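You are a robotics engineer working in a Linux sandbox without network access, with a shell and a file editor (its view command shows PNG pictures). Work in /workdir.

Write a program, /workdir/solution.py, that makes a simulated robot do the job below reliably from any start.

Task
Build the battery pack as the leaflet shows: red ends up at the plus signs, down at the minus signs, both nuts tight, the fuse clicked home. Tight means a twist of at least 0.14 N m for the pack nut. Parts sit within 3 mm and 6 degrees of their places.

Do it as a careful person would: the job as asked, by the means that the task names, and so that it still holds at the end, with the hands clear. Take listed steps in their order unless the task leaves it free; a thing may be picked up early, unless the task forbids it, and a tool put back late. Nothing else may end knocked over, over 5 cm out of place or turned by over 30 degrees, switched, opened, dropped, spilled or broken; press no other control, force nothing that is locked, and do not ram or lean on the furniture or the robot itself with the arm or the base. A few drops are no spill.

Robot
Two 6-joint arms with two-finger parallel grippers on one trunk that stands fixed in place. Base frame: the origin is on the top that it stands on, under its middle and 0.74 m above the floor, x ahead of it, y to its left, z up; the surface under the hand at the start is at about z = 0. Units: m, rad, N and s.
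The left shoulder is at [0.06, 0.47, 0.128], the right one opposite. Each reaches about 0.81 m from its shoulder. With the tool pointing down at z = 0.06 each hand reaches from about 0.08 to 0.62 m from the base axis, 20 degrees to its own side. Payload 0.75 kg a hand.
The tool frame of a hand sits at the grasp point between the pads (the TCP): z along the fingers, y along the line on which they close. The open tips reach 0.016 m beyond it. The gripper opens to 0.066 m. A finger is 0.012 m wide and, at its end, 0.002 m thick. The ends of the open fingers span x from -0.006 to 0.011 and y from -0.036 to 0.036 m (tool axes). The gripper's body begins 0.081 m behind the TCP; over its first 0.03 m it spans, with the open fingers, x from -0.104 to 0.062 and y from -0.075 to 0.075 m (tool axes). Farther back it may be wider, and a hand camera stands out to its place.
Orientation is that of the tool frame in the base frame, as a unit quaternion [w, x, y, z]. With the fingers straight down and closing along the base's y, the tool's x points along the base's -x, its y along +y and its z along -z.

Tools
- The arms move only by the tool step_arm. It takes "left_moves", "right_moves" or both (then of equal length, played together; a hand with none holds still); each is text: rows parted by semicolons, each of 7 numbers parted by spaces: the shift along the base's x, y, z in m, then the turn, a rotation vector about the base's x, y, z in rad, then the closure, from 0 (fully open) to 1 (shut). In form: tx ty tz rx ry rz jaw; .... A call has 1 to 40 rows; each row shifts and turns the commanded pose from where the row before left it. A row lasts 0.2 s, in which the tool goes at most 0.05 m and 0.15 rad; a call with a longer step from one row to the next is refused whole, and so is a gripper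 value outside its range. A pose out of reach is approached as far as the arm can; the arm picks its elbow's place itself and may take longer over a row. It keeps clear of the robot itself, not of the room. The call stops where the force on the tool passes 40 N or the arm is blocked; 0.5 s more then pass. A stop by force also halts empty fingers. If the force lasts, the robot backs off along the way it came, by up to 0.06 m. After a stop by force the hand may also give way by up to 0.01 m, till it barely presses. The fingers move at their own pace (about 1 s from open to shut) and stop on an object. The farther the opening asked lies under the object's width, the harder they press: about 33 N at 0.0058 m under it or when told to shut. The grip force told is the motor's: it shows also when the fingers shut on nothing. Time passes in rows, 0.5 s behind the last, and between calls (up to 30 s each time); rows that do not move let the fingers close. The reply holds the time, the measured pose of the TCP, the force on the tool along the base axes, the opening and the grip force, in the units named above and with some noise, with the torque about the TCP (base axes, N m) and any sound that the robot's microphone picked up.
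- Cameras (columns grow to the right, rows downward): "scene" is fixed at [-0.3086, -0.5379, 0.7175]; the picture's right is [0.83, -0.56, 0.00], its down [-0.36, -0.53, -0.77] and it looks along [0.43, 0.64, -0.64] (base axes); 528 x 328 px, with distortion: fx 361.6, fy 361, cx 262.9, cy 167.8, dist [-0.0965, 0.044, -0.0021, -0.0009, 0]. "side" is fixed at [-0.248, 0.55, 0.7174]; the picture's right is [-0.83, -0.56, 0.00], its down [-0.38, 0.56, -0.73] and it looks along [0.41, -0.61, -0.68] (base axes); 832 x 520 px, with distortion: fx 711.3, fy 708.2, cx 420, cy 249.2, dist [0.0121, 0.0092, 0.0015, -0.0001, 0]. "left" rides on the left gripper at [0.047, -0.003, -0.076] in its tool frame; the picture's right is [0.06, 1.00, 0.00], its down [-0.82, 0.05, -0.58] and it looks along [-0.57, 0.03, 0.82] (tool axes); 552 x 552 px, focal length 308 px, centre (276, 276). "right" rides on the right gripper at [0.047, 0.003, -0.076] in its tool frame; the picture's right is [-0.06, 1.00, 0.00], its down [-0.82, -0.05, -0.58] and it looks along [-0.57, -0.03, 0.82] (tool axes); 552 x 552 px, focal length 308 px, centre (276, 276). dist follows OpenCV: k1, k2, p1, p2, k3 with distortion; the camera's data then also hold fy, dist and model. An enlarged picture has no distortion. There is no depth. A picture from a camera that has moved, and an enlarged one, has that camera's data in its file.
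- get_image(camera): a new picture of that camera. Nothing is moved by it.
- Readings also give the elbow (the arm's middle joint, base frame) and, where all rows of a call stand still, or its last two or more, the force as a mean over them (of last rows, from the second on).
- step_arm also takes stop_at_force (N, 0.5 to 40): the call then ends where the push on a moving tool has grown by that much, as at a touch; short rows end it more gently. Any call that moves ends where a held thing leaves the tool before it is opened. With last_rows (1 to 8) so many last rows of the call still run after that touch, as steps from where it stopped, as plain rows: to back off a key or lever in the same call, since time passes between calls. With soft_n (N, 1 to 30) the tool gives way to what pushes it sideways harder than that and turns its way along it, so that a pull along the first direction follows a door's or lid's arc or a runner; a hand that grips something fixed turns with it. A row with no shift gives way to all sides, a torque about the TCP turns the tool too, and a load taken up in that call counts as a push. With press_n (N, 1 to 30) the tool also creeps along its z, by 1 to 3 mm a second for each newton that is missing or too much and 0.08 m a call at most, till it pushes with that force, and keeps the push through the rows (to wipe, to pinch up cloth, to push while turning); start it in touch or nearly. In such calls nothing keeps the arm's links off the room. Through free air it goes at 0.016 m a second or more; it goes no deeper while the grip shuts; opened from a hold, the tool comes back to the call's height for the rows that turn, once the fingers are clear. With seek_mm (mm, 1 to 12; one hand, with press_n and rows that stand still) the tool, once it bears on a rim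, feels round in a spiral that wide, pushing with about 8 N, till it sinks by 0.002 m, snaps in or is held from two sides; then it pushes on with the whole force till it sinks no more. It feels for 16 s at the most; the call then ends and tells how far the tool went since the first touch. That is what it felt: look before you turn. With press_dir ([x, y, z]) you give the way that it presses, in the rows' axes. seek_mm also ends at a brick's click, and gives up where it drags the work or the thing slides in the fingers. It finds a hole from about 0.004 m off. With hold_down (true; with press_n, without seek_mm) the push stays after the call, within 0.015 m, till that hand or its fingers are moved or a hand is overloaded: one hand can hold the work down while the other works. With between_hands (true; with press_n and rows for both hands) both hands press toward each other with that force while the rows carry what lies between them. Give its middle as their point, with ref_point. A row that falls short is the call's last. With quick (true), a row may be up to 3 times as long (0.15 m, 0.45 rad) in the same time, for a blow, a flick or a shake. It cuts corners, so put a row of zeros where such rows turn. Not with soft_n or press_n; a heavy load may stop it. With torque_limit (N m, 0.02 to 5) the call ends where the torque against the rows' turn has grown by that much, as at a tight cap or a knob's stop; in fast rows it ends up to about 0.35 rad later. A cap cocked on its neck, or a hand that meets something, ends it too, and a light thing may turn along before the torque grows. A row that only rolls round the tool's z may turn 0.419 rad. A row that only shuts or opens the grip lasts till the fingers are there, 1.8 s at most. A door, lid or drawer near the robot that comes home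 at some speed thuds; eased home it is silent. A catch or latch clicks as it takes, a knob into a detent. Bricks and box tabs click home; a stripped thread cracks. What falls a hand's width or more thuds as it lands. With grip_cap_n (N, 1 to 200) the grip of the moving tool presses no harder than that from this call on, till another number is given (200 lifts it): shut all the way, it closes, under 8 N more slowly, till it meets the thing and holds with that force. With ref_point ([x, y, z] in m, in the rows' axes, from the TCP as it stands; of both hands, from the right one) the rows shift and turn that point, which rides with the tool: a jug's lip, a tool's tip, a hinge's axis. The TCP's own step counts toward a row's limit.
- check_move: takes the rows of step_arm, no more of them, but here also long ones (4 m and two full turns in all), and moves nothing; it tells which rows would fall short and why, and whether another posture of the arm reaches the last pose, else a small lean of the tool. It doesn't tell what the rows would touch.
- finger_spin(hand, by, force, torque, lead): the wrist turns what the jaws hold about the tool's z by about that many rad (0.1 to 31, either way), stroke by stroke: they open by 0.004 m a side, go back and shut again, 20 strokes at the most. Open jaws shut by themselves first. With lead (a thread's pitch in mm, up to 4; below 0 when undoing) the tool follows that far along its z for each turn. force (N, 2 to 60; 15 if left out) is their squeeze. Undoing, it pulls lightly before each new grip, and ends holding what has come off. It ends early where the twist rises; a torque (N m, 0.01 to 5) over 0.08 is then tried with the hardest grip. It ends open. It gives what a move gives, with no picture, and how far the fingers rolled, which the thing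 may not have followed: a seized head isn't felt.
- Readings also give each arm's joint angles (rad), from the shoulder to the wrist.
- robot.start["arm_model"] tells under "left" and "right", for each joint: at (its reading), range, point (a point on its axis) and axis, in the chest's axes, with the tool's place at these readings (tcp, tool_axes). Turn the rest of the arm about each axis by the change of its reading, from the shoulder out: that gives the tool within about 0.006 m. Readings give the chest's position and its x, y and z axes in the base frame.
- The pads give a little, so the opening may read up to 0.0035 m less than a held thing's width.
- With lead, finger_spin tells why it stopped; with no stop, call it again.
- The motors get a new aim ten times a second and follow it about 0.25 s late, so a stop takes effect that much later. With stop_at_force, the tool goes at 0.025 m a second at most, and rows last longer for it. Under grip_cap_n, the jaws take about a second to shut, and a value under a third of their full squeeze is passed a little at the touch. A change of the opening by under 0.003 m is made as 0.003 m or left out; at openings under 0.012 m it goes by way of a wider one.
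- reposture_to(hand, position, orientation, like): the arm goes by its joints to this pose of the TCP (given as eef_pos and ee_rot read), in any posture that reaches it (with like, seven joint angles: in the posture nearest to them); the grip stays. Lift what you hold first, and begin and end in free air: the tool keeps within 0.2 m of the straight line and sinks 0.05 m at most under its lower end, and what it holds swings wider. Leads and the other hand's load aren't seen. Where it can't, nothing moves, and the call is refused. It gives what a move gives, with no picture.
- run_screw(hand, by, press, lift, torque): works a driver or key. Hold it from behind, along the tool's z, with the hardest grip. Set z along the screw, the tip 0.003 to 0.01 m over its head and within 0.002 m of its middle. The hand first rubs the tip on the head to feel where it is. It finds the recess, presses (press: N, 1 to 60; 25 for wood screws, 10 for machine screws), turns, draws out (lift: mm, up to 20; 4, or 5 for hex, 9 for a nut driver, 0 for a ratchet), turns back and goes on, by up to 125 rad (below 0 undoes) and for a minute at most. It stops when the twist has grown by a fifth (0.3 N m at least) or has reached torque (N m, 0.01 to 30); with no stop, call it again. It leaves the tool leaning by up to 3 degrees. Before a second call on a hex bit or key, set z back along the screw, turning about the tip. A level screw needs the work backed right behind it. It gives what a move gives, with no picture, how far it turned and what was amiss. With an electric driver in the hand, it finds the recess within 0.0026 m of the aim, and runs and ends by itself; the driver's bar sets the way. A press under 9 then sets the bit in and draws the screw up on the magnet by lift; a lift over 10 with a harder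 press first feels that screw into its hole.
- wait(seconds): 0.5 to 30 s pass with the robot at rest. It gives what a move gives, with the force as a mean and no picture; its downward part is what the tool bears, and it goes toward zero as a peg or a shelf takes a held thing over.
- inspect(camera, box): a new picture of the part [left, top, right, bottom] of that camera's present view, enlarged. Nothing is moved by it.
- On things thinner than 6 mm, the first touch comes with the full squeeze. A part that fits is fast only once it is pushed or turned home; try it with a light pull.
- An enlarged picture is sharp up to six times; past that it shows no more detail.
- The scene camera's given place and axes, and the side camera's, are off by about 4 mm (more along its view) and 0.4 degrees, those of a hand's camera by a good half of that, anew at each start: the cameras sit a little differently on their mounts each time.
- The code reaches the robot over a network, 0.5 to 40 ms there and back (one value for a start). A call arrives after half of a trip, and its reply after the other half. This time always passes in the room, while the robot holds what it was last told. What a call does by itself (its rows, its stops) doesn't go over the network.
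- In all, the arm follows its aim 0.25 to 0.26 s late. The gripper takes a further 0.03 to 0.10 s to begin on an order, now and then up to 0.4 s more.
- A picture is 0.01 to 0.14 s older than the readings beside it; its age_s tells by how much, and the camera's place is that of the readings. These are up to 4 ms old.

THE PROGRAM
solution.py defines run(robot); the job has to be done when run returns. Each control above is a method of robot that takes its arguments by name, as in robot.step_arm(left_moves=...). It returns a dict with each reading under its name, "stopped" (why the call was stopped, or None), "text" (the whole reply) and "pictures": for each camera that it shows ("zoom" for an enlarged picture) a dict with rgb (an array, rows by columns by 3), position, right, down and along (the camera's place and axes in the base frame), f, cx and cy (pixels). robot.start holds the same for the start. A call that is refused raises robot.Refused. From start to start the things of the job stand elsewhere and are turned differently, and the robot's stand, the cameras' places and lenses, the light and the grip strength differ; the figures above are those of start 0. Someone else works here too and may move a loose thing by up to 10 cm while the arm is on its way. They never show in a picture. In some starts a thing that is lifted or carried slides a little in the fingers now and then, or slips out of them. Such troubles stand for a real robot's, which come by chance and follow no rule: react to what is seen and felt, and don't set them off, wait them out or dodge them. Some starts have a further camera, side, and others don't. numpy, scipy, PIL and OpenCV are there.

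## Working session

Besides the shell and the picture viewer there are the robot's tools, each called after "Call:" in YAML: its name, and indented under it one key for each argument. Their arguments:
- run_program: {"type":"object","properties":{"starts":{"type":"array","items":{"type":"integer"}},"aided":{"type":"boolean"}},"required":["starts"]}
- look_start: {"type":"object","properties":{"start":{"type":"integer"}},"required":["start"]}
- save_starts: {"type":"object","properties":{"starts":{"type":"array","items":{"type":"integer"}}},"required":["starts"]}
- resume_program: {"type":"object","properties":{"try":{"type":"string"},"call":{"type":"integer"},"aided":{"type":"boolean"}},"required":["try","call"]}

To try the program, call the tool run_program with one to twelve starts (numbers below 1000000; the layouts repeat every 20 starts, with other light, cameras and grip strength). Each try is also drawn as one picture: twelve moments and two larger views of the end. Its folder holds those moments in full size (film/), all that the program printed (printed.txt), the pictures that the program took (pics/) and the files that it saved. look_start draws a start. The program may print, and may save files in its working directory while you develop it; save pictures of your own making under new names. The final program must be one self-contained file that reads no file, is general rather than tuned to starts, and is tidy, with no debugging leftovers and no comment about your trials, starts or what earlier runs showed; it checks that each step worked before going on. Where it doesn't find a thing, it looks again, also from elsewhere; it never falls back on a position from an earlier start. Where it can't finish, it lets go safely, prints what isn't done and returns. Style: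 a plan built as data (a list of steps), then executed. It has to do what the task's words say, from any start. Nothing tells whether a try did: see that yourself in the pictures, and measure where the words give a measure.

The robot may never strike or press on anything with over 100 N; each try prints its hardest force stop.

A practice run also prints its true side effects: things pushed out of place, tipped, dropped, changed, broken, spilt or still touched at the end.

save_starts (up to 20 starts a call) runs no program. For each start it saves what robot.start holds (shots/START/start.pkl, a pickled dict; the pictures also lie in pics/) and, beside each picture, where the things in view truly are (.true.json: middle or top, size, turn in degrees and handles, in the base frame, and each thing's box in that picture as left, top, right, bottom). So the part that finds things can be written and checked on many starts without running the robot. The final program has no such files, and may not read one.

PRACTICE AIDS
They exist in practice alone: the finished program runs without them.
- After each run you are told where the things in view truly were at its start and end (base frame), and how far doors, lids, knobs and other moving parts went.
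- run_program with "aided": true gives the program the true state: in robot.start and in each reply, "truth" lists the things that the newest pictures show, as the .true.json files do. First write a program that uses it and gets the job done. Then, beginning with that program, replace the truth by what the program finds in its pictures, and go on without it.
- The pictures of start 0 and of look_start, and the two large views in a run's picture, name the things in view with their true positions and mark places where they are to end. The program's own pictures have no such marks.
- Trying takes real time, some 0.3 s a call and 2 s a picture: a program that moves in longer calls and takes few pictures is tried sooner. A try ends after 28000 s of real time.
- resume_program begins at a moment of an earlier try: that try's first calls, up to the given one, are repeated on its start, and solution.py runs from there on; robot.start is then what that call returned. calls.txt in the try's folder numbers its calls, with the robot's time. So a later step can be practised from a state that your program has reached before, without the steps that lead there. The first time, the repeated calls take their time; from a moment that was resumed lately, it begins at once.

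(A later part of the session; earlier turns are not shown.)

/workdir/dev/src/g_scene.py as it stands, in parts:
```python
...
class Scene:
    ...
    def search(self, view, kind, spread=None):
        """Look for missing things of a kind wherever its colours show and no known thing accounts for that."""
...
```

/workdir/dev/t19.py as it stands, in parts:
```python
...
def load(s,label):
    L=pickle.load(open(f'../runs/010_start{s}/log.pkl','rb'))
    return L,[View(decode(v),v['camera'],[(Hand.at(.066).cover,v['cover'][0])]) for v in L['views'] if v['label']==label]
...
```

Call:
run_program:
  starts: [0,2,4,5]
  aided: true

```text
start 0: the program ran to its end; ended at 220 s after 114 calls; force stops 0; side effects: none; picture: runs/011_start0/film.png
truly, at the start (base frame, m): cell holder middle [0.125, 0.017, 0.047], turned -132.0 degrees; pack cell middle [0.144, 0.196, 0.037], turned 167.0 degrees; pack cell middle [0.074, 0.217, 0.037], turned -170.0 degrees; pack cell middle [0.121, 0.298, 0.037], turned -2.0 degrees; pack cell middle [0.146, 0.23, 0.037], turned 6.0 degrees; pack cell middle [0.22, 0.119, 0.033], turned 121.0 degrees; pack cell middle [0.121, 0.111, 0.033], turned -79.0 degrees; contact plate middle [0.201, -0.2, 0.009], turned -92.0 degrees; protection board middle [0.127, -0.27, 0.016], turned 112.0 degrees; blade fuse middle [0.067, -0.246, 0.014], turned -92.0 degrees; pack nut middle [0.097, -0.161, 0.011], turned -79.0 degrees; pack nut middle [0.028, -0.187, 0.009], turned 70.0 degrees; battery pack leaflet middle [0.381, 0.031, 0.133], turned -91.0 degrees; lid tray middle [0.141, -0.198, 0.008], turned -92.0 degrees; cell tray middle [0.14, 0.225, 0.009], turned -90.0 degrees
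truly, at the end (base frame, m): cell holder middle [0.133, 0.008, 0.047], turned -132.0 degrees; pack cell middle [0.144, 0.196, 0.037], turned 167.0 degrees; pack cell middle [0.074, 0.217, 0.037], turned -170.0 degrees; pack cell middle [0.121, 0.298, 0.037], turned -2.0 degrees; pack cell middle [0.146, 0.23, 0.037], turned 6.0 degrees; pack cell middle [0.158, 0.018, 0.042], turned 156.0 degrees; pack cell middle [0.142, 0.0, 0.042], turned -96.0 degrees; contact plate middle [0.201, -0.2, 0.009], turned -92.0 degrees; protection board middle [0.127, -0.27, 0.016], turned 112.0 degrees; blade fuse middle [0.067, -0.246, 0.014], turned -92.0 degrees; pack nut middle [0.097, -0.161, 0.011], turned -79.0 degrees; pack nut middle [0.028, -0.187, 0.009], turned 70.0 degrees; battery pack leaflet middle [0.385, 0.03, 0.133], turned -92.0 degrees; cell tray middle [0.14, 0.225, 0.009], turned -90.0 degrees; lid tray middle [0.141, -0.198, 0.008], turned -92.0 degrees
0.52   8.93  -0.1 ]
[ 69   143] settle [-1.4   0.84 -1.27  0.27  0.11 -0.01]
[ 70   144] settle [ 0.11  0.55 -0.51  0.1  -0.09  0.07]
[ 71   145] settle [ 0.3   0.02  1.27 -0.13 -0.16  0.06]
[ 71   145]   over [ 0.3   0.02  1.27 -0.13 -0.16  0.06]
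[ 72   147]   entered [ 0.54  0.77 -1.53  0.13 -0.1   0.1 ]
[ 73   148]   down 0.0 [ 0.43  0.63 -3.26  0.21 -0.09  0.09]
[ 77   153]   sight holder 0.884 390 moved [ 0.06 -0.85  0.31  0.05 -0.09 -0.3 ] [130.58   8.08   0.21]
[ 77   153]   sight cell 0.856 89 moved [-0.16 -0.03  4.88 -0.43 -0.57  7.  ] [139.28   0.94  43.8 ]
[ 77   153]   seated [ -0.6   -0.68   4.56   0.38  -0.73 127.31]
[ 77   153] ==== step 4 put in a cell
[ 77   153] pick cell left [217.02 119.83  36.71] yaw 120.012
[ 79   160]   sight cell 0.833 110 moved [-0.49 -0.02 -2.22 -2.09 -0.4  -0.44] [216.53 119.82  34.49]
[ 81   163] settle [ 0.46  0.66  1.14  0.61 -0.08 -0.01]
[ 83   166] settle [ 0.42 -0.82 -2.4   0.55  0.28  0.09]
[ 84   166] settle [-0.74  1.31 -1.88  1.12  0.56  0.12]
[ 85   167]   closed on cell left 0.017 [-0.31  0.91 -0.89  0.96  0.45 -0.22]
[ 86   169] hand over [ 96.95  43.91 168.89] [ 0.42 -0.91 -0.02] [ 100.66    4.54  141.95 -139.38   62.29    9.15] [ 60.15  13.08 129.02 119.06  69.29 -12.53]
[ 89   180]   sight cell 0.8 80 moved [ 1.64 -5.66  0.71 -0.79 -0.32  0.13] [111.34   4.51 172.16]
[ 91   182]   sight cell 0.894 93 moved [ 1.59 -5.84  1.09 -0.77 -0.31  0.29] [111.29   4.49 172.62]
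[ 93   183]   sight cell 0.837 87 moved [ 2.09 -6.77  1.17 -1.33 -0.6  -0.38] [111.78   3.67 172.71]
[ 97   188] settle [ 0.95  0.4   0.3  -0.51 -0.02  0.04]
[ 98   189]   closed on cell right 0.017 [ 0.29  0.09  0.03 -0.58 -0.12  0.22]
[103   207]   in hand cell 0.773 58 off [ 0.61 -0.36 -2.59 -0.11  0.33 -0.  ] 0.017
[104   207]   sight holder 0.845 273 moved [ 0.31 -0.39 -0.02 -0.08  0.13  0.15] [130.9    7.69   0.19]
[107   212] settle [ 0.17  0.82  1.83  0.17 -0.06  0.26]
[108   212] settle [ 0.4  -0.14  0.63 -0.   -0.09 -0.04]
[108   212]   over [ 0.4  -0.14  0.63 -0.   -0.09 -0.04]
[109   214]   entered [ 0.09 -0.69 -2.34 -0.15  0.02 -0.07]
[110   216]   down 0.0 [ 0.17 -0.33 -1.59 -0.2   0.06 -0.08]
[114   220]   sight holder 0.859 299 moved [-0.16  0.37 -0.48  0.04 -0.02 -0.15] [130.74   8.07  -0.29]
[114   220]   sight cell 0.554 41 moved [ 0.76  0.68 -1.34 -0.47 -0.7   7.  ] [156.62  18.25  37.85]
[114   220]   seated [ -0.9   -0.41   0.87   0.83   0.36 -67.16]
[114   220] ==== step 5 end
[114   220] real 444.825 cpu 68.115

start 2: the program ran to its end; ended at 35 s after 18 calls; force stops 0; side effects: none; picture: runs/011_start2/film.png
truly, at the start (base frame, m): cell holder middle [0.198, -0.002, 0.047], turned 127.0 degrees; pack cell middle [0.103, 0.239, 0.037], turned 16.0 degrees; pack cell middle [0.176, 0.278, 0.037], turned 32.0 degrees; pack cell middle [0.133, 0.278, 0.037], turned -139.0 degrees; pack cell middle [0.201, 0.11, 0.033], turned -128.0 degrees; pack cell middle [0.102, 0.179, 0.037], turned -79.0 degrees; pack cell middle [0.224, 0.145, 0.037], turned 25.0 degrees; contact plate middle [0.25, -0.19, 0.009], turned -90.0 degrees; protection board middle [0.205, -0.284, 0.013], turned 110.0 degrees; blade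 fuse middle [0.118, -0.24, 0.014], turned -90.0 degrees; pack nut middle [0.16, -0.14, 0.011], turned 171.0 degrees; pack nut middle [0.118, -0.185, 0.011], turned -90.0 degrees; battery pack leaflet middle [0.427, 0.024, 0.133], turned -93.0 degrees; lid tray middle [0.19, -0.19, 0.008], turned -90.0 degrees; cell tray middle [0.17, 0.205, 0.009], turned -90.0 degrees
truly, at the end (base frame, m): cell holder middle [0.198, -0.002, 0.047], turned 127.0 degrees; pack cell middle [0.103, 0.239, 0.037], turned 16.0 degrees; pack cell middle [0.176, 0.278, 0.037], turned 32.0 degrees; pack cell middle [0.133, 0.278, 0.037], turned -139.0 degrees; pack cell middle [0.201, 0.11, 0.033], turned -128.0 degrees; pack cell middle [0.102, 0.179, 0.037], turned -79.0 degrees; pack cell middle [0.224, 0.145, 0.037], turned 25.0 degrees; contact plate middle [0.25, -0.19, 0.009], turned -90.0 degrees; protection board middle [0.205, -0.284, 0.013], turned 110.0 degrees; blade fuse middle [0.118, -0.24, 0.014], turned -90.0 degrees; pack nut middle [0.16, -0.14, 0.011], turned 171.0 degrees; pack nut middle [0.118, -0.185, 0.011], turned -90.0 degrees; lid tray middle [0.19, -0.19, 0.008], turned -90.0 degrees; cell tray middle [0.17, 0.205, 0.009], turned -90.0 degrees; battery pack leaflet middle [0.427, 0.024, 0.133], turned -93.0 degrees
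[  0     0] ==== step 0 calibrate the arms
[  2     2]   try holder [87. 13.] 0.889 360 [203.88   4.56  -7.39] 0.999
[  6     9]   calibrate left 0.843 424 misfit 0.332 [ 0.   -0.02 -0.02 -2.24 -2.44 -1.81] [213.58   1.06]
[  8    13]   calibrate left 0.928 465 misfit 0.928 [ 0.    0.13  0.11 -0.73 -2.32 -4.2 ] [207.64  -0.91]
[ 11    20]   calibrate left 0.79 398 misfit 9.119 [ 0.    0.1   0.12 -0.71 -2.31 -4.18] [207.57  -0.88]
[ 14    26]   calibrate right 0.964 482 misfit 9.132 [-0.03  0.57 -0.21 -1.9   1.4   2.92] [199.3   -3.45]
[ 16    30]   calibrate right 0.95 508 misfit 9.228 [-0.31  0.45 -0.27 -1.77  1.85  2.45] [199.25  -4.21]
[ 18    35]   calibrate right 0.91 426 misfit 9.217 [-0.27  0.52 -0.35 -1.63  2.16  2.53] [198.22  -4.45]
Could not calibrate the arms: the pictures of the holder disagree.
[ 18    35] real 66.917 cpu 11.007

start 4: the program ran to its end; ended at 179 s after 97 calls; force stops 0; side effects: none; picture: runs/011_start4/film.png
truly, at the start (base frame, m): cell holder middle [0.257, 0.055, 0.047], turned 136.0 degrees; pack cell middle [0.288, 0.347, 0.033], turned -153.0 degrees; pack cell middle [0.239, 0.216, 0.037], turned -123.0 degrees; pack cell middle [0.181, 0.192, 0.037], turned 159.0 degrees; pack cell middle [0.316, 0.288, 0.037], turned -51.0 degrees; pack cell middle [0.303, 0.232, 0.037], turned -77.0 degrees; pack cell middle [0.246, 0.157, 0.033], turned -131.0 degrees; contact plate middle [0.294, -0.154, 0.009], turned -94.0 degrees; protection board middle [0.218, -0.09, 0.018], turned -28.0 degrees; blade fuse middle [0.159, -0.195, 0.014], turned -94.0 degrees; pack nut middle [0.124, -0.041, 0.007], turned 53.0 degrees; pack nut middle [0.146, -0.141, 0.011], turned -117.0 degrees; lid tray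 middle [0.234, -0.15, 0.008], turned -94.0 degrees; battery pack leaflet middle [0.481, 0.142, 0.133], turned -92.0 degrees; cell tray middle [0.246, 0.253, 0.009], turned -95.0 degrees
truly, at the end (base frame, m): cell holder middle [0.24, 0.021, 0.047], turned 165.0 degrees; pack cell middle [0.288, 0.347, 0.033], turned -153.0 degrees; pack cell middle [0.239, 0.216, 0.037], turned -123.0 degrees; pack cell middle [0.261, 0.003, 0.042], turned 85.0 degrees; pack cell middle [0.316, 0.288, 0.037], turned -51.0 degrees; pack cell middle [0.303, 0.232, 0.037], turned -77.0 degrees; pack cell middle [0.237, 0.009, 0.042], turned -152.0 degrees; contact plate middle [0.294, -0.154, 0.009], turned -94.0 degrees; protection board middle [0.218, -0.09, 0.018], turned -28.0 degrees; blade fuse middle [0.159, -0.195, 0.014], turned -94.0 degrees; pack nut middle [0.124, -0.041, 0.007], turned 53.0 degrees; pack nut middle [0.146, -0.141, 0.011], turned -117.0 degrees; lid tray middle [0.234, -0.15, 0.008], turned -94.0 degrees; battery pack leaflet middle [0.481, 0.142, 0.133], turned -92.0 degrees; cell tray middle [0.246, 0.253, 0.009], turned -95.0 degrees
 [-0.46 -0.62 -0.39  0.33 -0.03 -0.05]
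[ 53   101]   in hand cell 0.897 87 off [ 0.11 -0.11  0.97  0.45 -0.26 -0.  ] 0.017
[ 54   101]   sight holder 0.918 492 moved [ 0.1   0.15 -0.5   0.02 -0.04 -0.02] [239.67  20.55  -0.06]
[ 57   106] settle [ 0.3   0.75 -0.01  0.22  0.09 -0.01]
[ 58   107] settle [0.09 0.35 0.19 0.15 0.17 0.02]
[ 58   107]   over [0.09 0.35 0.19 0.15 0.17 0.02]
[ 59   108]   entered [ 0.59 -1.33 -1.28 -0.19 -0.07  0.04]
[ 60   110]   down 0.0 [ 0.46 -1.21 -3.4  -0.3  -0.11  0.06]
[ 64   114]   sight holder 0.872 375 moved [-0.24  1.1   0.21  0.02 -0.02 -0.19] [239.42  21.64   0.15]
[ 64   114]   sight cell 0.728 75 moved [-0.35  1.94  4.78 -0.3  -0.63  7.  ] [236.28  10.89  43.73]
[ 64   114]   seated [   0.27   -0.81    4.58   -1.01    0.22 -172.82]
[ 64   114] ==== step 4 put in a cell
[ 64   114] pick cell left [180.23 192.44  36.77] yaw 120.003
[ 66   121]   sight cell 0.603 79 moved [-0.19  1.51  1.45  0.6  -0.65  3.16] [180.05 193.95  38.22]
[ 69   126]   closed on cell left 0.017 [ 0.92 -0.4   0.34 -0.19 -0.1   0.1 ]
[ 70   127] hand over [ 98.34  43.2  170.4 ] [ 0.42 -0.91  0.  ] [ 100.67    5.26  141.72 -139.42   63.94    9.14] [ 60.15  13.08 129.02 119.06  69.29 -12.53]
[ 73   141]   sight cell 0.784 80 moved [ 1.11 -3.94  0.09 -0.84 -0.26 -0.52] [109.64   6.15 166.95]
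[ 75   144] settle [ 0.4   0.26  1.49  0.27 -0.17  0.07]
[ 77   146] settle [ 0.14 -0.08  0.83  0.17  0.32 -0.58]
[ 78   147]   closed on cell right 0.017 [ 0.18 -0.14  0.84  0.19  0.35 -0.65]
[ 83   164]   in hand cell 0.769 60 off [-0.03  0.22 -2.04  0.49 -1.38 -0.01] 0.017
[ 84   164]   sight holder 0.913 294 moved [-0.02  0.63 -0.    0.01 -0.14  0.03] [239.4   22.28   0.15]
[ 87   168] settle [-0.53 -1.85  0.21 -0.82  0.08  0.13]
[ 88   169] settle [ 0.79  0.37  0.26 -0.34 -0.18  0.12]
[ 89   170] settle [-0.05  0.38  1.   -0.37  0.03 -0.09]
[ 90   171] settle [ 0.46  1.18 -1.48 -0.49  0.02  0.03]
[ 91   172] settle [ 0.25  0.97 -1.57 -0.53  0.05  0.04]
[ 91   172]   over [ 0.25  0.97 -1.57 -0.53  0.05  0.04]
[ 92   174]   entered [ 0.6   1.2   0.48 -0.23 -0.04  0.03]
[ 93   175]   down 0.0 [ 0.59  1.36 -2.12 -0.06  0.05  0.08]
[ 97   179]   sight holder 0.813 305 moved [-0.02 -0.82 -0.15 -0.07 -0.03 -0.31] [239.38  21.46  -0.  ]
[ 97   179]   sight cell 0.623 48 moved [-0.22 -1.12  1.75 -0.21 -0.52 -3.  ] [259.2    3.4   40.95]
[ 97   179]   seated [  0.01  -0.26  -1.87   0.34  -0.42 -72.31]
[ 97   179] ==== step 5 end
[ 97   179] real 357.383 cpu 45.654

start 5: the program ran to its end; ended at 182 s after 100 calls; force stops 0; side effects: none; picture: runs/011_start5/film.png
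truly, at the start (base frame, m): cell holder middle [0.285, 0.049, 0.047], turned 178.0 degrees; pack cell middle [0.348, 0.159, 0.033], turned 136.0 degrees; pack cell middle [0.29, 0.197, 0.037], turned 92.0 degrees; pack cell middle [0.232, 0.161, 0.033], turned -170.0 degrees; pack cell middle [0.293, 0.298, 0.037], turned -172.0 degrees; pack cell middle [0.278, 0.239, 0.037], turned 55.0 degrees; pack cell middle [0.325, 0.205, 0.037], turned -90.0 degrees; contact plate middle [0.35, -0.14, 0.009], turned -90.0 degrees; protection board middle [0.307, -0.205, 0.017], turned -115.0 degrees; blade fuse middle [0.218, -0.19, 0.014], turned -90.0 degrees; pack nut middle [0.225, -0.063, 0.011], turned -131.0 degrees; pack nut middle [0.202, -0.164, 0.011], turned 173.0 degrees; cell tray middle [0.29, 0.255, 0.009], turned -90.0 degrees; lid tray middle [0.29, -0.14, 0.008], turned -90.0 degrees; battery pack leaflet middle [0.529, 0.126, 0.133], turned -90.0 degrees
truly, at the end (base frame, m): cell holder middle [0.235, 0.025, 0.047], turned 162.0 degrees; pack cell middle [0.254, 0.006, 0.042], turned 137.0 degrees; pack cell middle [0.29, 0.198, 0.037], turned 91.0 degrees; pack cell middle [0.231, 0.013, 0.042], turned -165.0 degrees; pack cell middle [0.293, 0.299, 0.037], turned -173.0 degrees; pack cell middle [0.278, 0.24, 0.037], turned 55.0 degrees; pack cell middle [0.325, 0.206, 0.037], turned -90.0 degrees; contact plate middle [0.35, -0.14, 0.009], turned -90.0 degrees; protection board middle [0.307, -0.205, 0.017], turned -115.0 degrees; blade fuse middle [0.218, -0.19, 0.014], turned -90.0 degrees; pack nut middle [0.225, -0.063, 0.011], turned -131.0 degrees; pack nut middle [0.202, -0.164, 0.011], turned 173.0 degrees; lid tray middle [0.29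, -0.14, 0.008], turned -90.0 degrees; cell tray middle [0.29, 0.256, 0.009], turned -90.0 degrees; battery pack leaflet middle [0.529, 0.126, 0.133], turned -90.0 degrees
2 -0.05]
[ 55   107] settle [ 0.5  -0.8   0.95 -0.21 -0.1  -0.05]
[ 56   108] settle [-0.95  0.8   0.71  0.13  0.18 -0.04]
[ 57   108] settle [-0.21  1.27  0.69  0.25 -0.01 -0.08]
[ 57   108]   over [-0.21  1.27  0.69  0.25 -0.01 -0.08]
[ 58   110]   entered [ 0.73 -1.82  1.15 -0.13 -0.1   0.3 ]
[ 59   112]   down 0.0 [ 0.3  -2.58 -3.14 -0.15  0.02  0.35]
[ 63   116]   sight holder 0.885 408 moved [-0.57  2.1  -0.11 -0.13  0.1  -0.6 ] [239.86  22.52  -0.48]
[ 63   116]   sight cell 0.748 77 moved [-1.14  3.    4.52 -0.73  0.44 -0.  ] [235.64  11.87  43.11]
[ 63   116]   seated [   0.72   -0.59    4.6     0.34    0.95 -164.41]
[ 63   116] ==== step 4 put in a cell
[ 63   116] pick cell left [353.91 154.61  34.93] yaw 134.998
[ 65   123]   sight cell 0.727 96 moved [-0.25  0.82 -0.86 -0.45  0.59 -7.15] [353.66 155.43  34.08]
[ 68   127]   closed on cell left 0.017 [ 0.02 -0.11 -0.22  0.08  0.07  0.09]
[ 69   129] hand over [ 98.62  43.95 169.52] [ 0.42 -0.91 -0.  ] [ 100.58    5.09  141.92 -139.5    63.61  -20.8 ] [ 60.15  13.08 129.02 119.06  69.29 -12.53]
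[ 72   143]   sight cell 0.721 75 moved [ 2.51 -7.01  2.06 -0.75 -0.32 -0.86] [110.91   2.5  176.04]
[ 74   144]   sight cell 0.774 82 moved [ 2.49 -6.78  2.59 -0.65 -0.23 -0.29] [110.76   2.9  176.58]
[ 76   145]   sight cell 0.76 79 moved [ 2.38 -8.02  2.85 -1.27 -0.52 -1.06] [110.66   1.78 176.82]
[ 80   151] settle [ 0.39 -0.67  0.66  0.01 -0.09  0.31]
[ 81   152]   closed on cell right 0.017 [ 0.03 -0.6  -0.13 -0.18 -0.26  0.35]
[ 86   168]   in hand cell 0.744 58 off [ 0.99  0.02 -2.87 -0.38  1.21  0.  ] 0.017
[ 87   168]   sight holder 0.823 237 moved [-0.18 -0.    0.75  0.06  0.25  0.21] [239.68  22.52   0.27]
[ 90   172] settle [-0.6  -0.75  1.12 -0.1   0.2   0.1 ]
[ 91   172] settle [ 0.27  2.17  0.55  0.51 -0.04  0.14]
[ 92   173] settle [-1.21 -1.77  1.47 -0.37  0.35  0.08]
[ 93   174] settle [ 0.52 -0.15 -1.08 -0.21 -0.03 -0.22]
[ 94   175] settle [ 0.17  0.27  0.38 -0.13  0.04 -0.09]
[ 94   175]   over [ 0.17  0.27  0.38 -0.13  0.04 -0.09]
[ 95   176]   entered [ 0.64  0.89 -0.37 -0.17  0.06  0.13]
[ 96   178]   down 0.0 [ 0.45  1.75 -1.13 -0.14 -0.06 -0.02]
[100   182]   sight holder 0.804 288 moved [ 0.31 -1.44  0.13  0.1   0.09 -1.1 ] [239.99  21.07   0.41]
[100   182]   sight cell 0.711 54 moved [-0.23 -1.47  2.06  0.49  0.01  7.  ] [258.86   2.4   41.27]
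[100   182]   seated [   0.37    0.32   -1.99   -0.29   -0.37 -128.11]
[100   182] ==== step 5 end
[100   182] real 361.814 cpu 47.59
```

View /workdir/start0/pics/000_side.png

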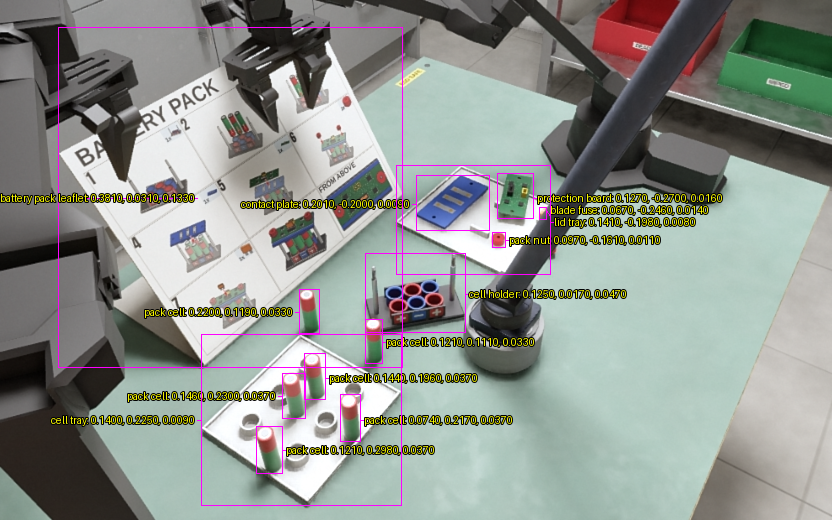

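View /workdir/runs/011_start0/film.png

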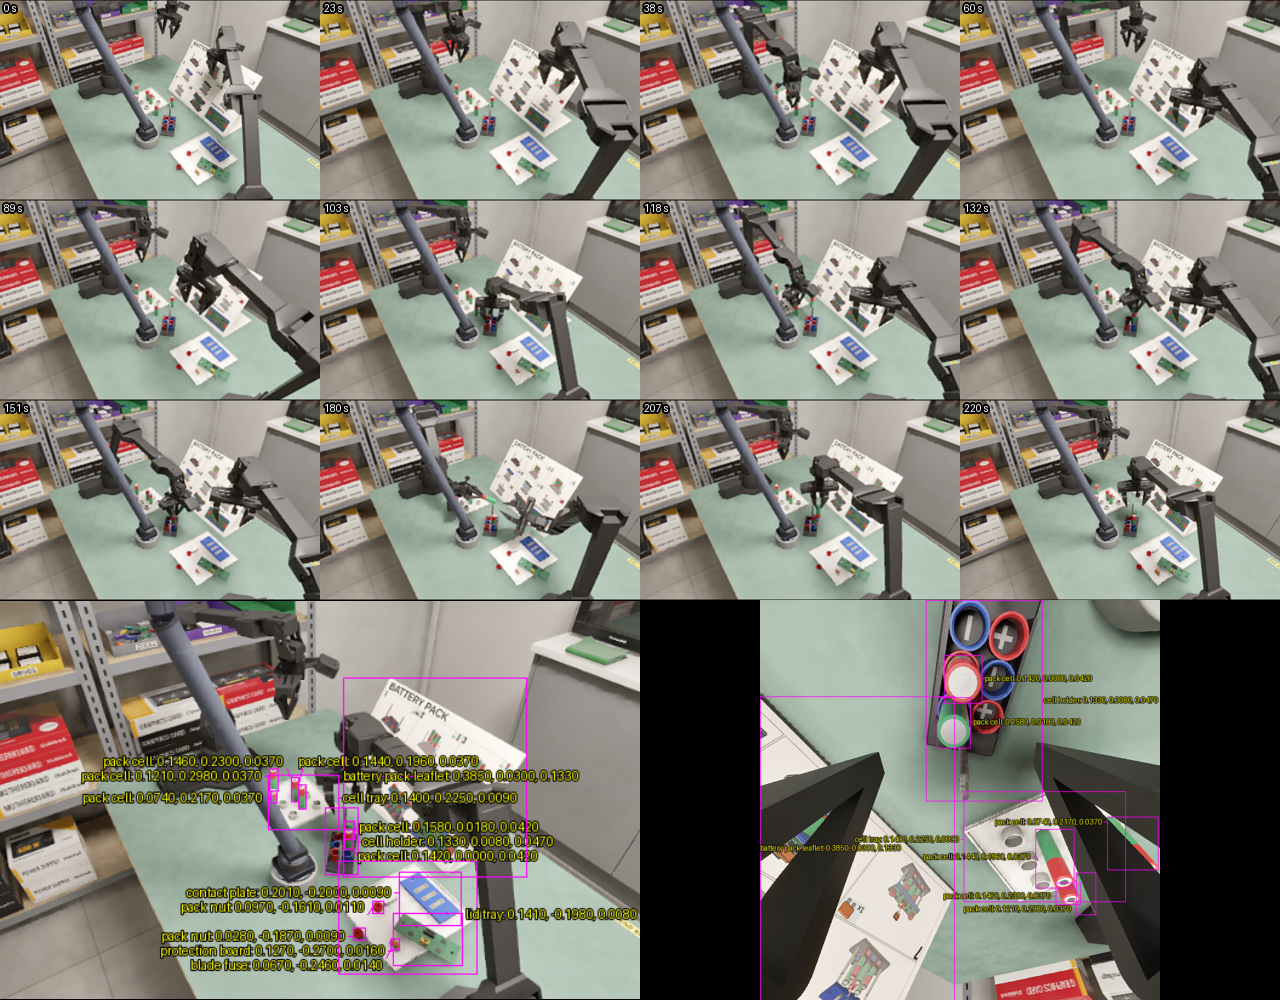

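```bash
cd /workdir; cut -c1-200 runs/011_start0/printed.txt | head -90
```

```text
[  0     0] ==== step 0 calibrate the arms
[  3     5]   try holder [243. 256.] 0.323 170 [446.11 142.36 -17.13] 0.999
[  3     5]   try holder [ 29. 149.] 0.312 95 [312.79 -97.87  -1.85] 0.996
[  3     5]   try holder [ 23. 179.] 0.328 83 [ 314.2  -113.25   -2.48] 0.998
[  5    14]   try holder [399. 172.] 0.313 161 [300.59 -49.96  33.8 ] 0.99
[  5    14]   try holder [307. 153.] 0.258 132 [ 306.15 -130.44  -13.92] 1.0
[  5    14]   try holder [485. 164.] 0.296 153 [299.11  29.66  -1.37] 0.997
[  7    23]   try holder [ 86. 151.] 0.861 377 [122.73   6.21   5.32] 1.0
[  9    29]   calibrate left 0.896 458 misfit 0.324 [0.   0.12 0.13 0.48 0.86 0.42] [119.7   15.87]
[ 11    33]   calibrate left 0.884 450 misfit 0.353 [ 0.   -0.19  0.36  0.    0.81  1.32] [121.67  17.28]
[ 13    38]   calibrate left 0.918 413 misfit 0.654 [ 0.   -0.2   0.38  0.02  0.78  1.36] [121.6   17.25]
[ 16    45]   calibrate right 0.969 492 misfit 0.676 [ 0.28  0.47 -0.   -0.48 -0.72  0.18] [125.02  17.58]
[ 18    49]   calibrate right 0.919 468 misfit 0.716 [ 0.66  0.3   0.05 -0.96 -0.64  1.03] [123.65  17.22]
[ 20    54]   calibrate right 0.867 437 misfit 0.837 [ 0.73  0.32 -0.03 -0.93 -0.5   1.13] [123.12  17.33]
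[ 20    54] ==== step 1 find the parts
[ 29    66]   white leaflet 1.0 81 [288.65  35.28   1.01] 0.797
[ 29    66]   white lid tray 0.946 123 [ 140.97 -198.49   -0.29] -1.579
[ 29    66]   white cell tray 0.964 106 [136.95 224.54  -0.14] 0.367
[ 29    66]   try holder [ 35. 151.] 0.35 84 [311.53 -41.82   0.01] 1.0
[ 29    66]   try holder [309. 156.] 0.257 79 [ 315.62 -145.05    0.  ] 1.0
[ 29    66]   try holder [393. 153.] 0.281 81 [312.18 -50.88  -0.07] 1.0
[ 29    66]   try holder [139. 189.] 0.857 395 [123.87  16.54   0.22] 1.0
[ 29    66]   try cell [210.  74.] 0.564 75 [217.02 119.83  36.71] 0.999
[ 29    66]   try cell [385. 178.] 0.752 100 [117.78 297.87  35.03] 1.0
[ 29    66]   try cell [319. 197.] 0.767 102 [143.43 230.2   35.13] 1.0
[ 29    66]   try cell [289. 193.] 0.729 97 [141.5  196.12  35.43] 1.0
[ 29    66]   try cell [212. 165.] 0.767 102 [117.9  111.21  35.28] 1.0
[ 29    66]   try cell [315. 122.] 0.644 85 [ 71.14 216.43  36.26] 1.0
[ 29    66]   try board [334. 231.] 0.145 12 [380.33 250.28  14.07] 1.0
[ 29    66]   try board [333. 217.] 0.0 0 [355.24 245.3   14.4 ] 0.996
[ 29    66]   try board [331. 199.] 0.138 11 [338.36 239.16  13.98] 1.0
[ 29    66]   try board [316. 323.] 0.126 12 [353.6  242.65  14.06] 1.0
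[ 29    66]   try board [316. 333.] 0.0 0 [383.08 247.31  13.88] 1.0
[ 29    66]   try board [193. 160.] 0.947 287 [ 127.85 -270.06   11.6 ] 0.992
[ 29    66]   try plate [301.  34.] 0.451 164 [ 201.64 -175.96   13.28] 1.0
[ 29    66]   try plate [298. 225.] 0.954 349 [ 201.27 -200.05   12.37] 1.0
[ 29    66]   try nut [263.  59.] 0.909 70 [  25.52 -187.2    14.93] 0.954
[ 29    66]   try nut [293. 136.] 1.0 77 [  96.77 -161.02   15.57] 0.992
[ 29    66]   try fuse [318. 405.] 0.0 0 [577.71 290.59  24.  ] 1.0
[ 29    66]   try fuse [215. 110.] 1.0 68 [  67.88 -246.53   24.06] 1.0
[ 29    66] ==== step 2 set the holder
[ 29    66] holder to [130.  10.] -131.961 from [123.87  16.54] -131.961
[ 29    66] pick holder right [123.87  16.54   0.22] yaw -131.961
[ 32    92]   sight holder 0.945 377 moved [-0.97  0.41 -0.57 -0.08  0.26  0.13] [122.9   16.95  -0.35]
[ 35    97] settle [-0.58 -0.07 -0.13 -0.32  0.14 -0.03]
[ 36    98]   closed on holder right 0.052 [-0.42 -0.48 -0.38 -0.47  0.29 -0.15]
[ 42   105]   sight holder 0.933 364 moved [ 0.54 -0.88 -0.07 -0.14  0.13  0.19] [130.54   9.12  -0.07]
[ 42   105] ==== step 3 put in a cell
[ 42   105] pick cell left [117.9  111.21  35.28] yaw 104.994
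[ 45   114]   sight cell 0.817 107 moved [ 0.36  0.7  -1.06  0.04  0.73  2.73] [118.25 111.91  34.22]
[ 47   116] settle [-0.36 -1.04  0.9   0.08 -0.01  0.09]
[ 49   119]   closed on cell left 0.017 [ 0.8  -0.83  0.67  0.28 -0.01  0.11]
[ 52   125]   in hand cell 0.968 92 off [ 0.38  0.14  0.8  -0.12 -0.14  0.  ] 0.017
[ 53   125]   sight holder 0.963 518 moved [ 0.17  0.2   0.29  0.05 -0.09 -0.09] [130.72   9.32   0.22]
[ 56   130] settle [ 1.68 -1.17  0.95 -0.3  -0.39  0.13]
[ 57   131] settle [-0.01 -0.94 -0.21 -0.26 -0.04 -0.1 ]
[ 58   132] settle [-0.64  1.93 -0.38  0.34  0.06 -0.12]
[ 59   133] settle [ 0.86 -0.47 -0.71 -0.2  -0.26 -0.14]
[ 60   134] settle [-0.92  0.4  -0.79  0.01  0.12  0.41]
[ 60   134]   over [-0.92  0.4  -0.79  0.01  0.12  0.41]
[ 61   135]   entered [ 0.1   1.07 -5.39  0.25  0.01  0.04]
[ 65   138]   in hand cell 0.989 94 off [ 0.25 -0.11  0.03  0.2   0.58 -0.  ] 0.017
[ 66   138]   sight holder 0.968 519 moved [-0.19 -0.39 -0.32  0.04 -0.09  0.06] [130.52   8.93  -0.1 ]
[ 69   143] settle [-1.4   0.84 -1.27  0.27  0.11 -0.01]
[ 70   144] settle [ 0.11  0.55 -0.51  0.1  -0.09  0.07]
[ 71   145] settle [ 0.3   0.02  1.27 -0.13 -0.16  0.06]
[ 71   145]   over [ 0.3   0.02  1.27 -0.13 -0.16  0.06]
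[ 72   147]   entered [ 0.54  0.77 -1.53  0.13 -0.1   0.1 ]
[ 73   148]   down 0.0 [ 0.43  0.63 -3.26  0.21 -0.09  0.09]
[ 77   153]   sight holder 0.884 390 moved [ 0.06 -0.85  0.31  0.05 -0.09 -0.3 ] [130.58   8.08   0.21]
[ 77   153]   sight cell 0.856 89 moved [-0.16 -0.03  4.88 -0.43 -0.57  7.  ] [139.28   0.94  43.8 ]
[ 77   153]   seated [ -0.6   -0.68   4.56   0.38  -0.73 127.31]
[ 77   153] ==== step 4 put in a cell
[ 77   153] pick cell left [217.02 119.83  36.71] yaw 120.012
[ 79   160]   sight cell 0.833 110 moved [-0.49 -0.02 -2.22 -2.09 -0.4  -0.44] [216.53 119.82  34.49]
[ 81   163] settle [ 0.46  0.66  1.14  0.61 -0.08 -0.01]
[ 83   166] settle [ 0.42 -0.82 -2.4   0.55  0.28  0.09]
[ 84   166] settle [-0.74  1.31 -1.88  1.12  0.56  0.12]
[ 85   167]   closed on cell left 0.017 [-0.31  0.91 -0.89  0.96  0.45 -0.22]
[ 86   169] hand over [ 96.95  43.91 168.89] [ 0.42 -0.91 -0.02] [ 100.66    4.54  141.95 -139.38   62.29    9.15] [ 60.15  13.08 129.02 119.06  69.29 -12.53]
[ 89   180]   sight cell 0.8 80 moved [ 1.64 -5.66  0.71 -0.79 -0.32  0.13] [111.34   4.51 172.16]
[ 91   182]   sight cell 0.894 93 moved [ 1.59 -5.84  1.09 -0.77 -0.31  0.29] [111.29   4.49 172.62]
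[ 93   183]   sight cell 0.837 87 moved [ 2.09 -6.77  1.17 -1.33 -0.6  -0.38] [111.78   3.67 172.71]
[ 97   188] settle [ 0.95  0.4   0.3  -0.51 -0.02  0.04]
[ 98   189]   closed on cell right 0.017 [ 0.29  0.09  0.03 -0.58 -0.12  0.22]
[103   207]   in hand cell 0.773 58 off [ 0.61 -0.36 -2.59 -0.11  0.33 -0.  ] 0.017
[104   207]   sight holder 0.845 273 moved [ 0.31 -0.39 -0.02 -0.08  0.13  0.15] [130.9    7.69   0.19]
[107   212] settle [ 0.17  0.82  1.83  0.17 -0.06  0.26]
[108   212] settle [ 0.4  -0.14  0.63 -0.   -0.09 -0.04]
[108   212]   over [ 0.4  -0.14  0.63 -0.   -0.09 -0.04]
```

```bash
cd /workdir/dev; cat > tr.py <<'E'
# tr.py RUN name : truth history of things whose name matches
import sys,pickle,glob,re,numpy as np
run=glob.glob('/workdir/runs/'+sys.argv[1]+'*')[0]; L=pickle.load(open(run+'/log.pkl','rb'))
last=None
for i,c in enumerate(L['calls']):
    t=[(t['name'],t.get('middle'),t.get('turn')) for t in c['reply'].get('truth') or [] if re.search(sys.argv[2],t['name'])]
    if t and t!=last: print(i+1,c['name'],t); last=t
E
python tr.py 011_start0 leaflet; python - <<'E'
import pickle,glob
L=pickle.load(open('/workdir/runs/011_start0/log.pkl','rb'))
print(L['calls'][28]['reply']['truth'])
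for i,c in enumerate(L['calls'][:8]): print(i+1,c['name'],c['reply'].get('left_eef_pos'),c['reply'].get('right_eef_pos'),c['reply'].get('left_force'),c['reply'].get('right_force'))
E
python v.py 011_start2 calibrate 3 500
```

```text
1 step_arm [('battery pack leaflet', None, None)]
[{'name': 'cell holder', 'centre': [0.125, 0.017, 0.047], 'size': [0.124, 0.06, 0.094], 'yaw': -132.0, 'tilt': 0, 'foot_top_z': [0.0, 0.094]}, {'name': 'pack cell', 'centre': [0.144, 0.196, 0.037], 'size': [0.018, 0.018, 0.065], 'yaw': 167.0, 'tilt': 0, 'foot_top_z': [0.004, 0.069]}, {'name': 'pack cell', 'centre': [0.074, 0.217, 0.037], 'size': [0.018, 0.018, 0.065], 'yaw': -170.0, 'tilt': 0, 'foot_top_z': [0.004, 0.069]}, {'name': 'pack cell', 'centre': [0.121, 0.298, 0.037], 'size': [0.018, 0.018, 0.065], 'yaw': -2.0, 'tilt': 0, 'foot_top_z': [0.004, 0.069]}, {'name': 'pack cell', 'centre': [0.146, 0.23, 0.037], 'size': [0.018, 0.018, 0.065], 'yaw': 6.0, 'tilt': 0, 'foot_top_z': [0.004, 0.069]}, {'name': 'pack cell', 'centre': [0.22, 0.119, 0.033], 'size': [0.018, 0.018, 0.065], 'yaw': 121.0, 'tilt': 0, 'foot_top_z': [0.0, 0.065]}, {'name': 'pack cell', 'centre': [0.121, 0.111, 0.033], 'size': [0.018, 0.018, 0.065], 'yaw': -79.0, 'tilt': 0, 'foot_top_z': [0.0, 0.065]}, {'name': 'contact plate', 'centre': [0.201, -0.2, 0.009], 'size': [0.124, 0.054, 0.01], 'yaw': -92.0, 'tilt': 0, 'foot_top_z': [0.004, 0.014]}, {'name': 'protection board', 'centre': [0.127, -0.27, 0.016], 'size': [0.124, 0.042, 0.013], 'yaw': 112.0, 'tilt': 8, 'foot_top_z': [0.001, 0.031]}, {'name': 'blade fuse', 'centre': [0.067, -0.246, 0.014], 'size': [0.019, 0.005, 0.02], 'yaw': -92.0, 'tilt': 0, 'foot_top_z': [0.004, 0.024]}, {'name': 'pack nut', 'centre': [0.097, -0.161, 0.011], 'size': [0.02, 0.02, 0.013], 'yaw': -79.0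, 'tilt': 0, 'foot_top_z': [0.004, 0.017]}, {'name': 'pack nut', 'centre': [0.028, -0.187, 0.009], 'size': [0.02, 0.02, 0.013], 'yaw': 70.0, 'tilt': 30, 'foot_top_z': [-0.004, 0.021]}, {'name': 'lid tray', 'centre': [0.141, -0.198, 0.008], 'size': [0.18, 0.21, 0.016], 'yaw': -92.0, 'tilt': 0, 'foot_top_z': [0.0, 0.016]}, {'name': 'cell tray', 'centre': [0.14, 0.225, 0.009], 'size': [0.17, 0.16, 0.018], 'yaw': -90.0, 'tilt': 0, 'foot_top_z': [0.0, 0.018]}, {'name': 'battery pack leaflet', 'centre': [0.381, 0.031, 0.133], 'size': [0.42, 0.193, 0.265], 'yaw': -91.0, 'tilt': 0, 'foot_top_z': [0.0, 0.265]}]
1 step_arm [0.3059, 0.2857, 0.311] [0.1487, -0.2613, 0.2496] [0.2, 0.5, 0.2] [2.8, 5.2, 3.6]
2 step_arm [0.25, 0.1791, 0.2974] [0.1485, -0.2616, 0.2492] [-3.8, 6.5, -5.8] [2.6, 4.7, 4.0]
3 get_image None None None None
4 step_arm [0.2507, 0.1773, 0.2984] [0.2509, -0.1768, 0.2958] [-1.3, 2.5, -2.5] [-4.8, -5.8, -5.7]
5 get_image None None None None
6 step_arm [0.0687, 0.1796, 0.3015] [0.2523, -0.1763, 0.296] [0.0, -8.3, 4.6] [-1.7, -4.5, -2.4]
7 get_image None None None None
8 step_arm [0.1243, 0.13, 0.154] [0.2526, -0.1762, 0.296] [2.1, -6.7, 1.5] [-1.5, -1.2, -1.2]
```

View /workdir/dev/t.png

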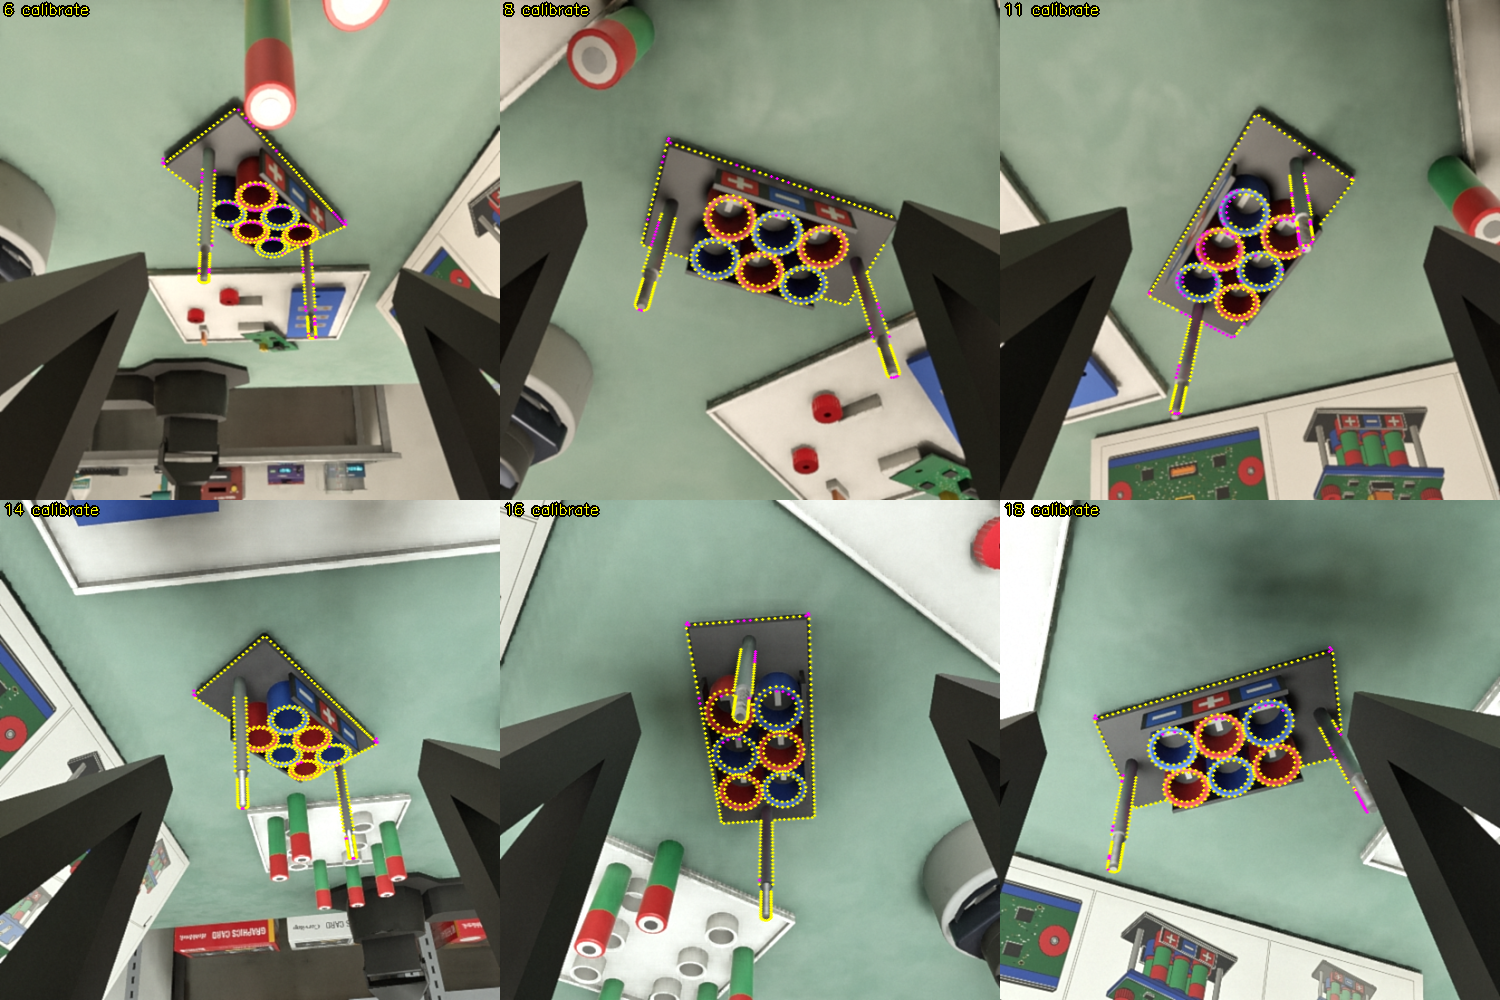

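```bash
cd /workdir/dev; sed -i "s/t.get('middle'),t.get('turn')/t['centre'],t['yaw'],t['tilt']/" tr.py; python tr.py 011_start0 leaflet;  python tr.py 011_start0 holder; python - <<'E'
import pickle,glob
L=pickle.load(open('/workdir/runs/011_start0/log.pkl','rb'))
for i,c in enumerate(L['calls'][20:45]): print(i+21,c['name'],c['reply'].get('left_eef_pos'),c['reply'].get('right_eef_pos'),c['reply'].get('left_force'),c['reply'].get('right_force'), len(c['args'].get('right_moves',c['args'].get('left_moves','')).split(';')))
E
```

```text
1 step_arm [('battery pack leaflet', [0.381, 0.031, 0.133], -91.0, 0)]
87 step_arm [('battery pack leaflet', [0.385, 0.03, 0.133], -92.0, 0)]
1 step_arm [('cell holder', [0.125, 0.017, 0.047], -132.0, 0)]
37 step_arm [('cell holder', [0.125, 0.016, 0.073], -132.0, 0)]
38 step_arm [('cell holder', [0.131, 0.009, 0.07], -132.0, 0)]
39 step_arm [('cell holder', [0.133, 0.009, 0.049], -132.0, 0)]
40 step_arm [('cell holder', [0.133, 0.009, 0.047], -132.0, 0)]
72 step_arm [('cell holder', [0.133, 0.008, 0.047], -132.0, 0)]
21 step_arm [0.1496, 0.2576, 0.2469] [0.1485, -0.2618, 0.2497] [0.7, -2.3, 0.6] [1.5, 5.4, 3.0] 10
22 step_arm [0.2526, 0.1774, 0.2966] [0.1487, -0.2624, 0.2497] [-4.4, 5.8, -5.6] [1.9, 4.7, 3.5] 8
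23 get_image None None None None 1
24 step_arm [0.2535, 0.1768, 0.2967] [0.2505, -0.1814, 0.3006] [-3.3, 5.5, -5.4] [-4.5, -6.0, -5.0] 8
25 get_image None None None None 1
26 step_arm [0.0682, 0.172, 0.3021] [0.2508, -0.1812, 0.3009] [0.0, -7.7, 5.7] [-4.7, -5.5, -4.5] 7
27 get_image None None None None 1
28 step_arm [0.0677, 0.1723, 0.302] [0.068, -0.1813, 0.3011] [1.6, -6.9, 5.0] [-0.9, 7.7, 5.5] 7
29 get_image None None None None 1
30 step_arm [0.1488, 0.2577, 0.2436] [0.0676, -0.1836, 0.3019] [2.2, -6.1, 4.6] [0.0, 3.2, 0.5] 8
31 step_arm [0.1493, 0.2585, 0.2432] [0.1429, 0.0218, 0.0664] [2.1, -5.4, 2.8] [-1.6, -9.4, 0.0] 11
32 get_image None None None None 1
33 step_arm [0.1493, 0.2587, 0.2431] [0.1409, 0.0313, 0.0494] [1.0, -4.5, 2.7] [-0.6, -9.7, -0.7] 4
34 step_arm [0.1492, 0.2589, 0.243] [0.1398, 0.0302, 0.0309] [1.7, -3.7, 1.9] [0.6, 0.7, 2.4] 7
35 step_arm [0.1492, 0.259, 0.2429] [0.1409, 0.0311, 0.0325] [1.7, -4.1, 2.7] [-0.7, -6.0, -2.2] 2
36 step_arm [0.149, 0.2593, 0.2427] [0.1408, 0.0316, 0.0327] [1.9, -4.3, 2.1] [0.4, 0.5, -0.4] 1
37 step_arm [0.149, 0.2594, 0.2427] [0.1403, 0.0308, 0.0577] [1.5, -3.7, 1.2] [-0.6, -0.3, -6.1] 4
38 step_arm [0.149, 0.2595, 0.2427] [0.1464, 0.0239, 0.0557] [2.4, -3.2, 2.7] [1.7, 12.4, -2.1] 2
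39 step_arm [0.1491, 0.2596, 0.2427] [0.148, 0.0239, 0.0345] [0.8, -4.2, 1.0] [-0.3, 1.2, 1.2] 8
40 step_arm [0.1491, 0.2596, 0.2427] [0.1479, 0.0241, 0.0318] [0.7, -3.0, 1.0] [-0.2, 1.7, 2.0] 1
41 step_arm [0.1491, 0.2597, 0.2427] [0.1476, 0.025, 0.0846] [1.2, -2.9, 0.5] [-0.1, 1.4, -4.4] 5
42 inspect None None None None 1
43 step_arm [0.1493, 0.2598, 0.2428] [0.1502, -0.26, 0.2526] [0.8, -2.2, 0.4] [2.0, 6.0, 3.0] 12
44 step_arm [0.1182, 0.1074, 0.107] [0.15, -0.2604, 0.2523] [-0.6, 5.4, -0.7] [1.3, 5.8, 1.8] 8
45 inspect None None None None 1
```

```bash
cd /workdir/dev; python v.py 011_start4 'cell' 4 450
```

```text
(no output)
```

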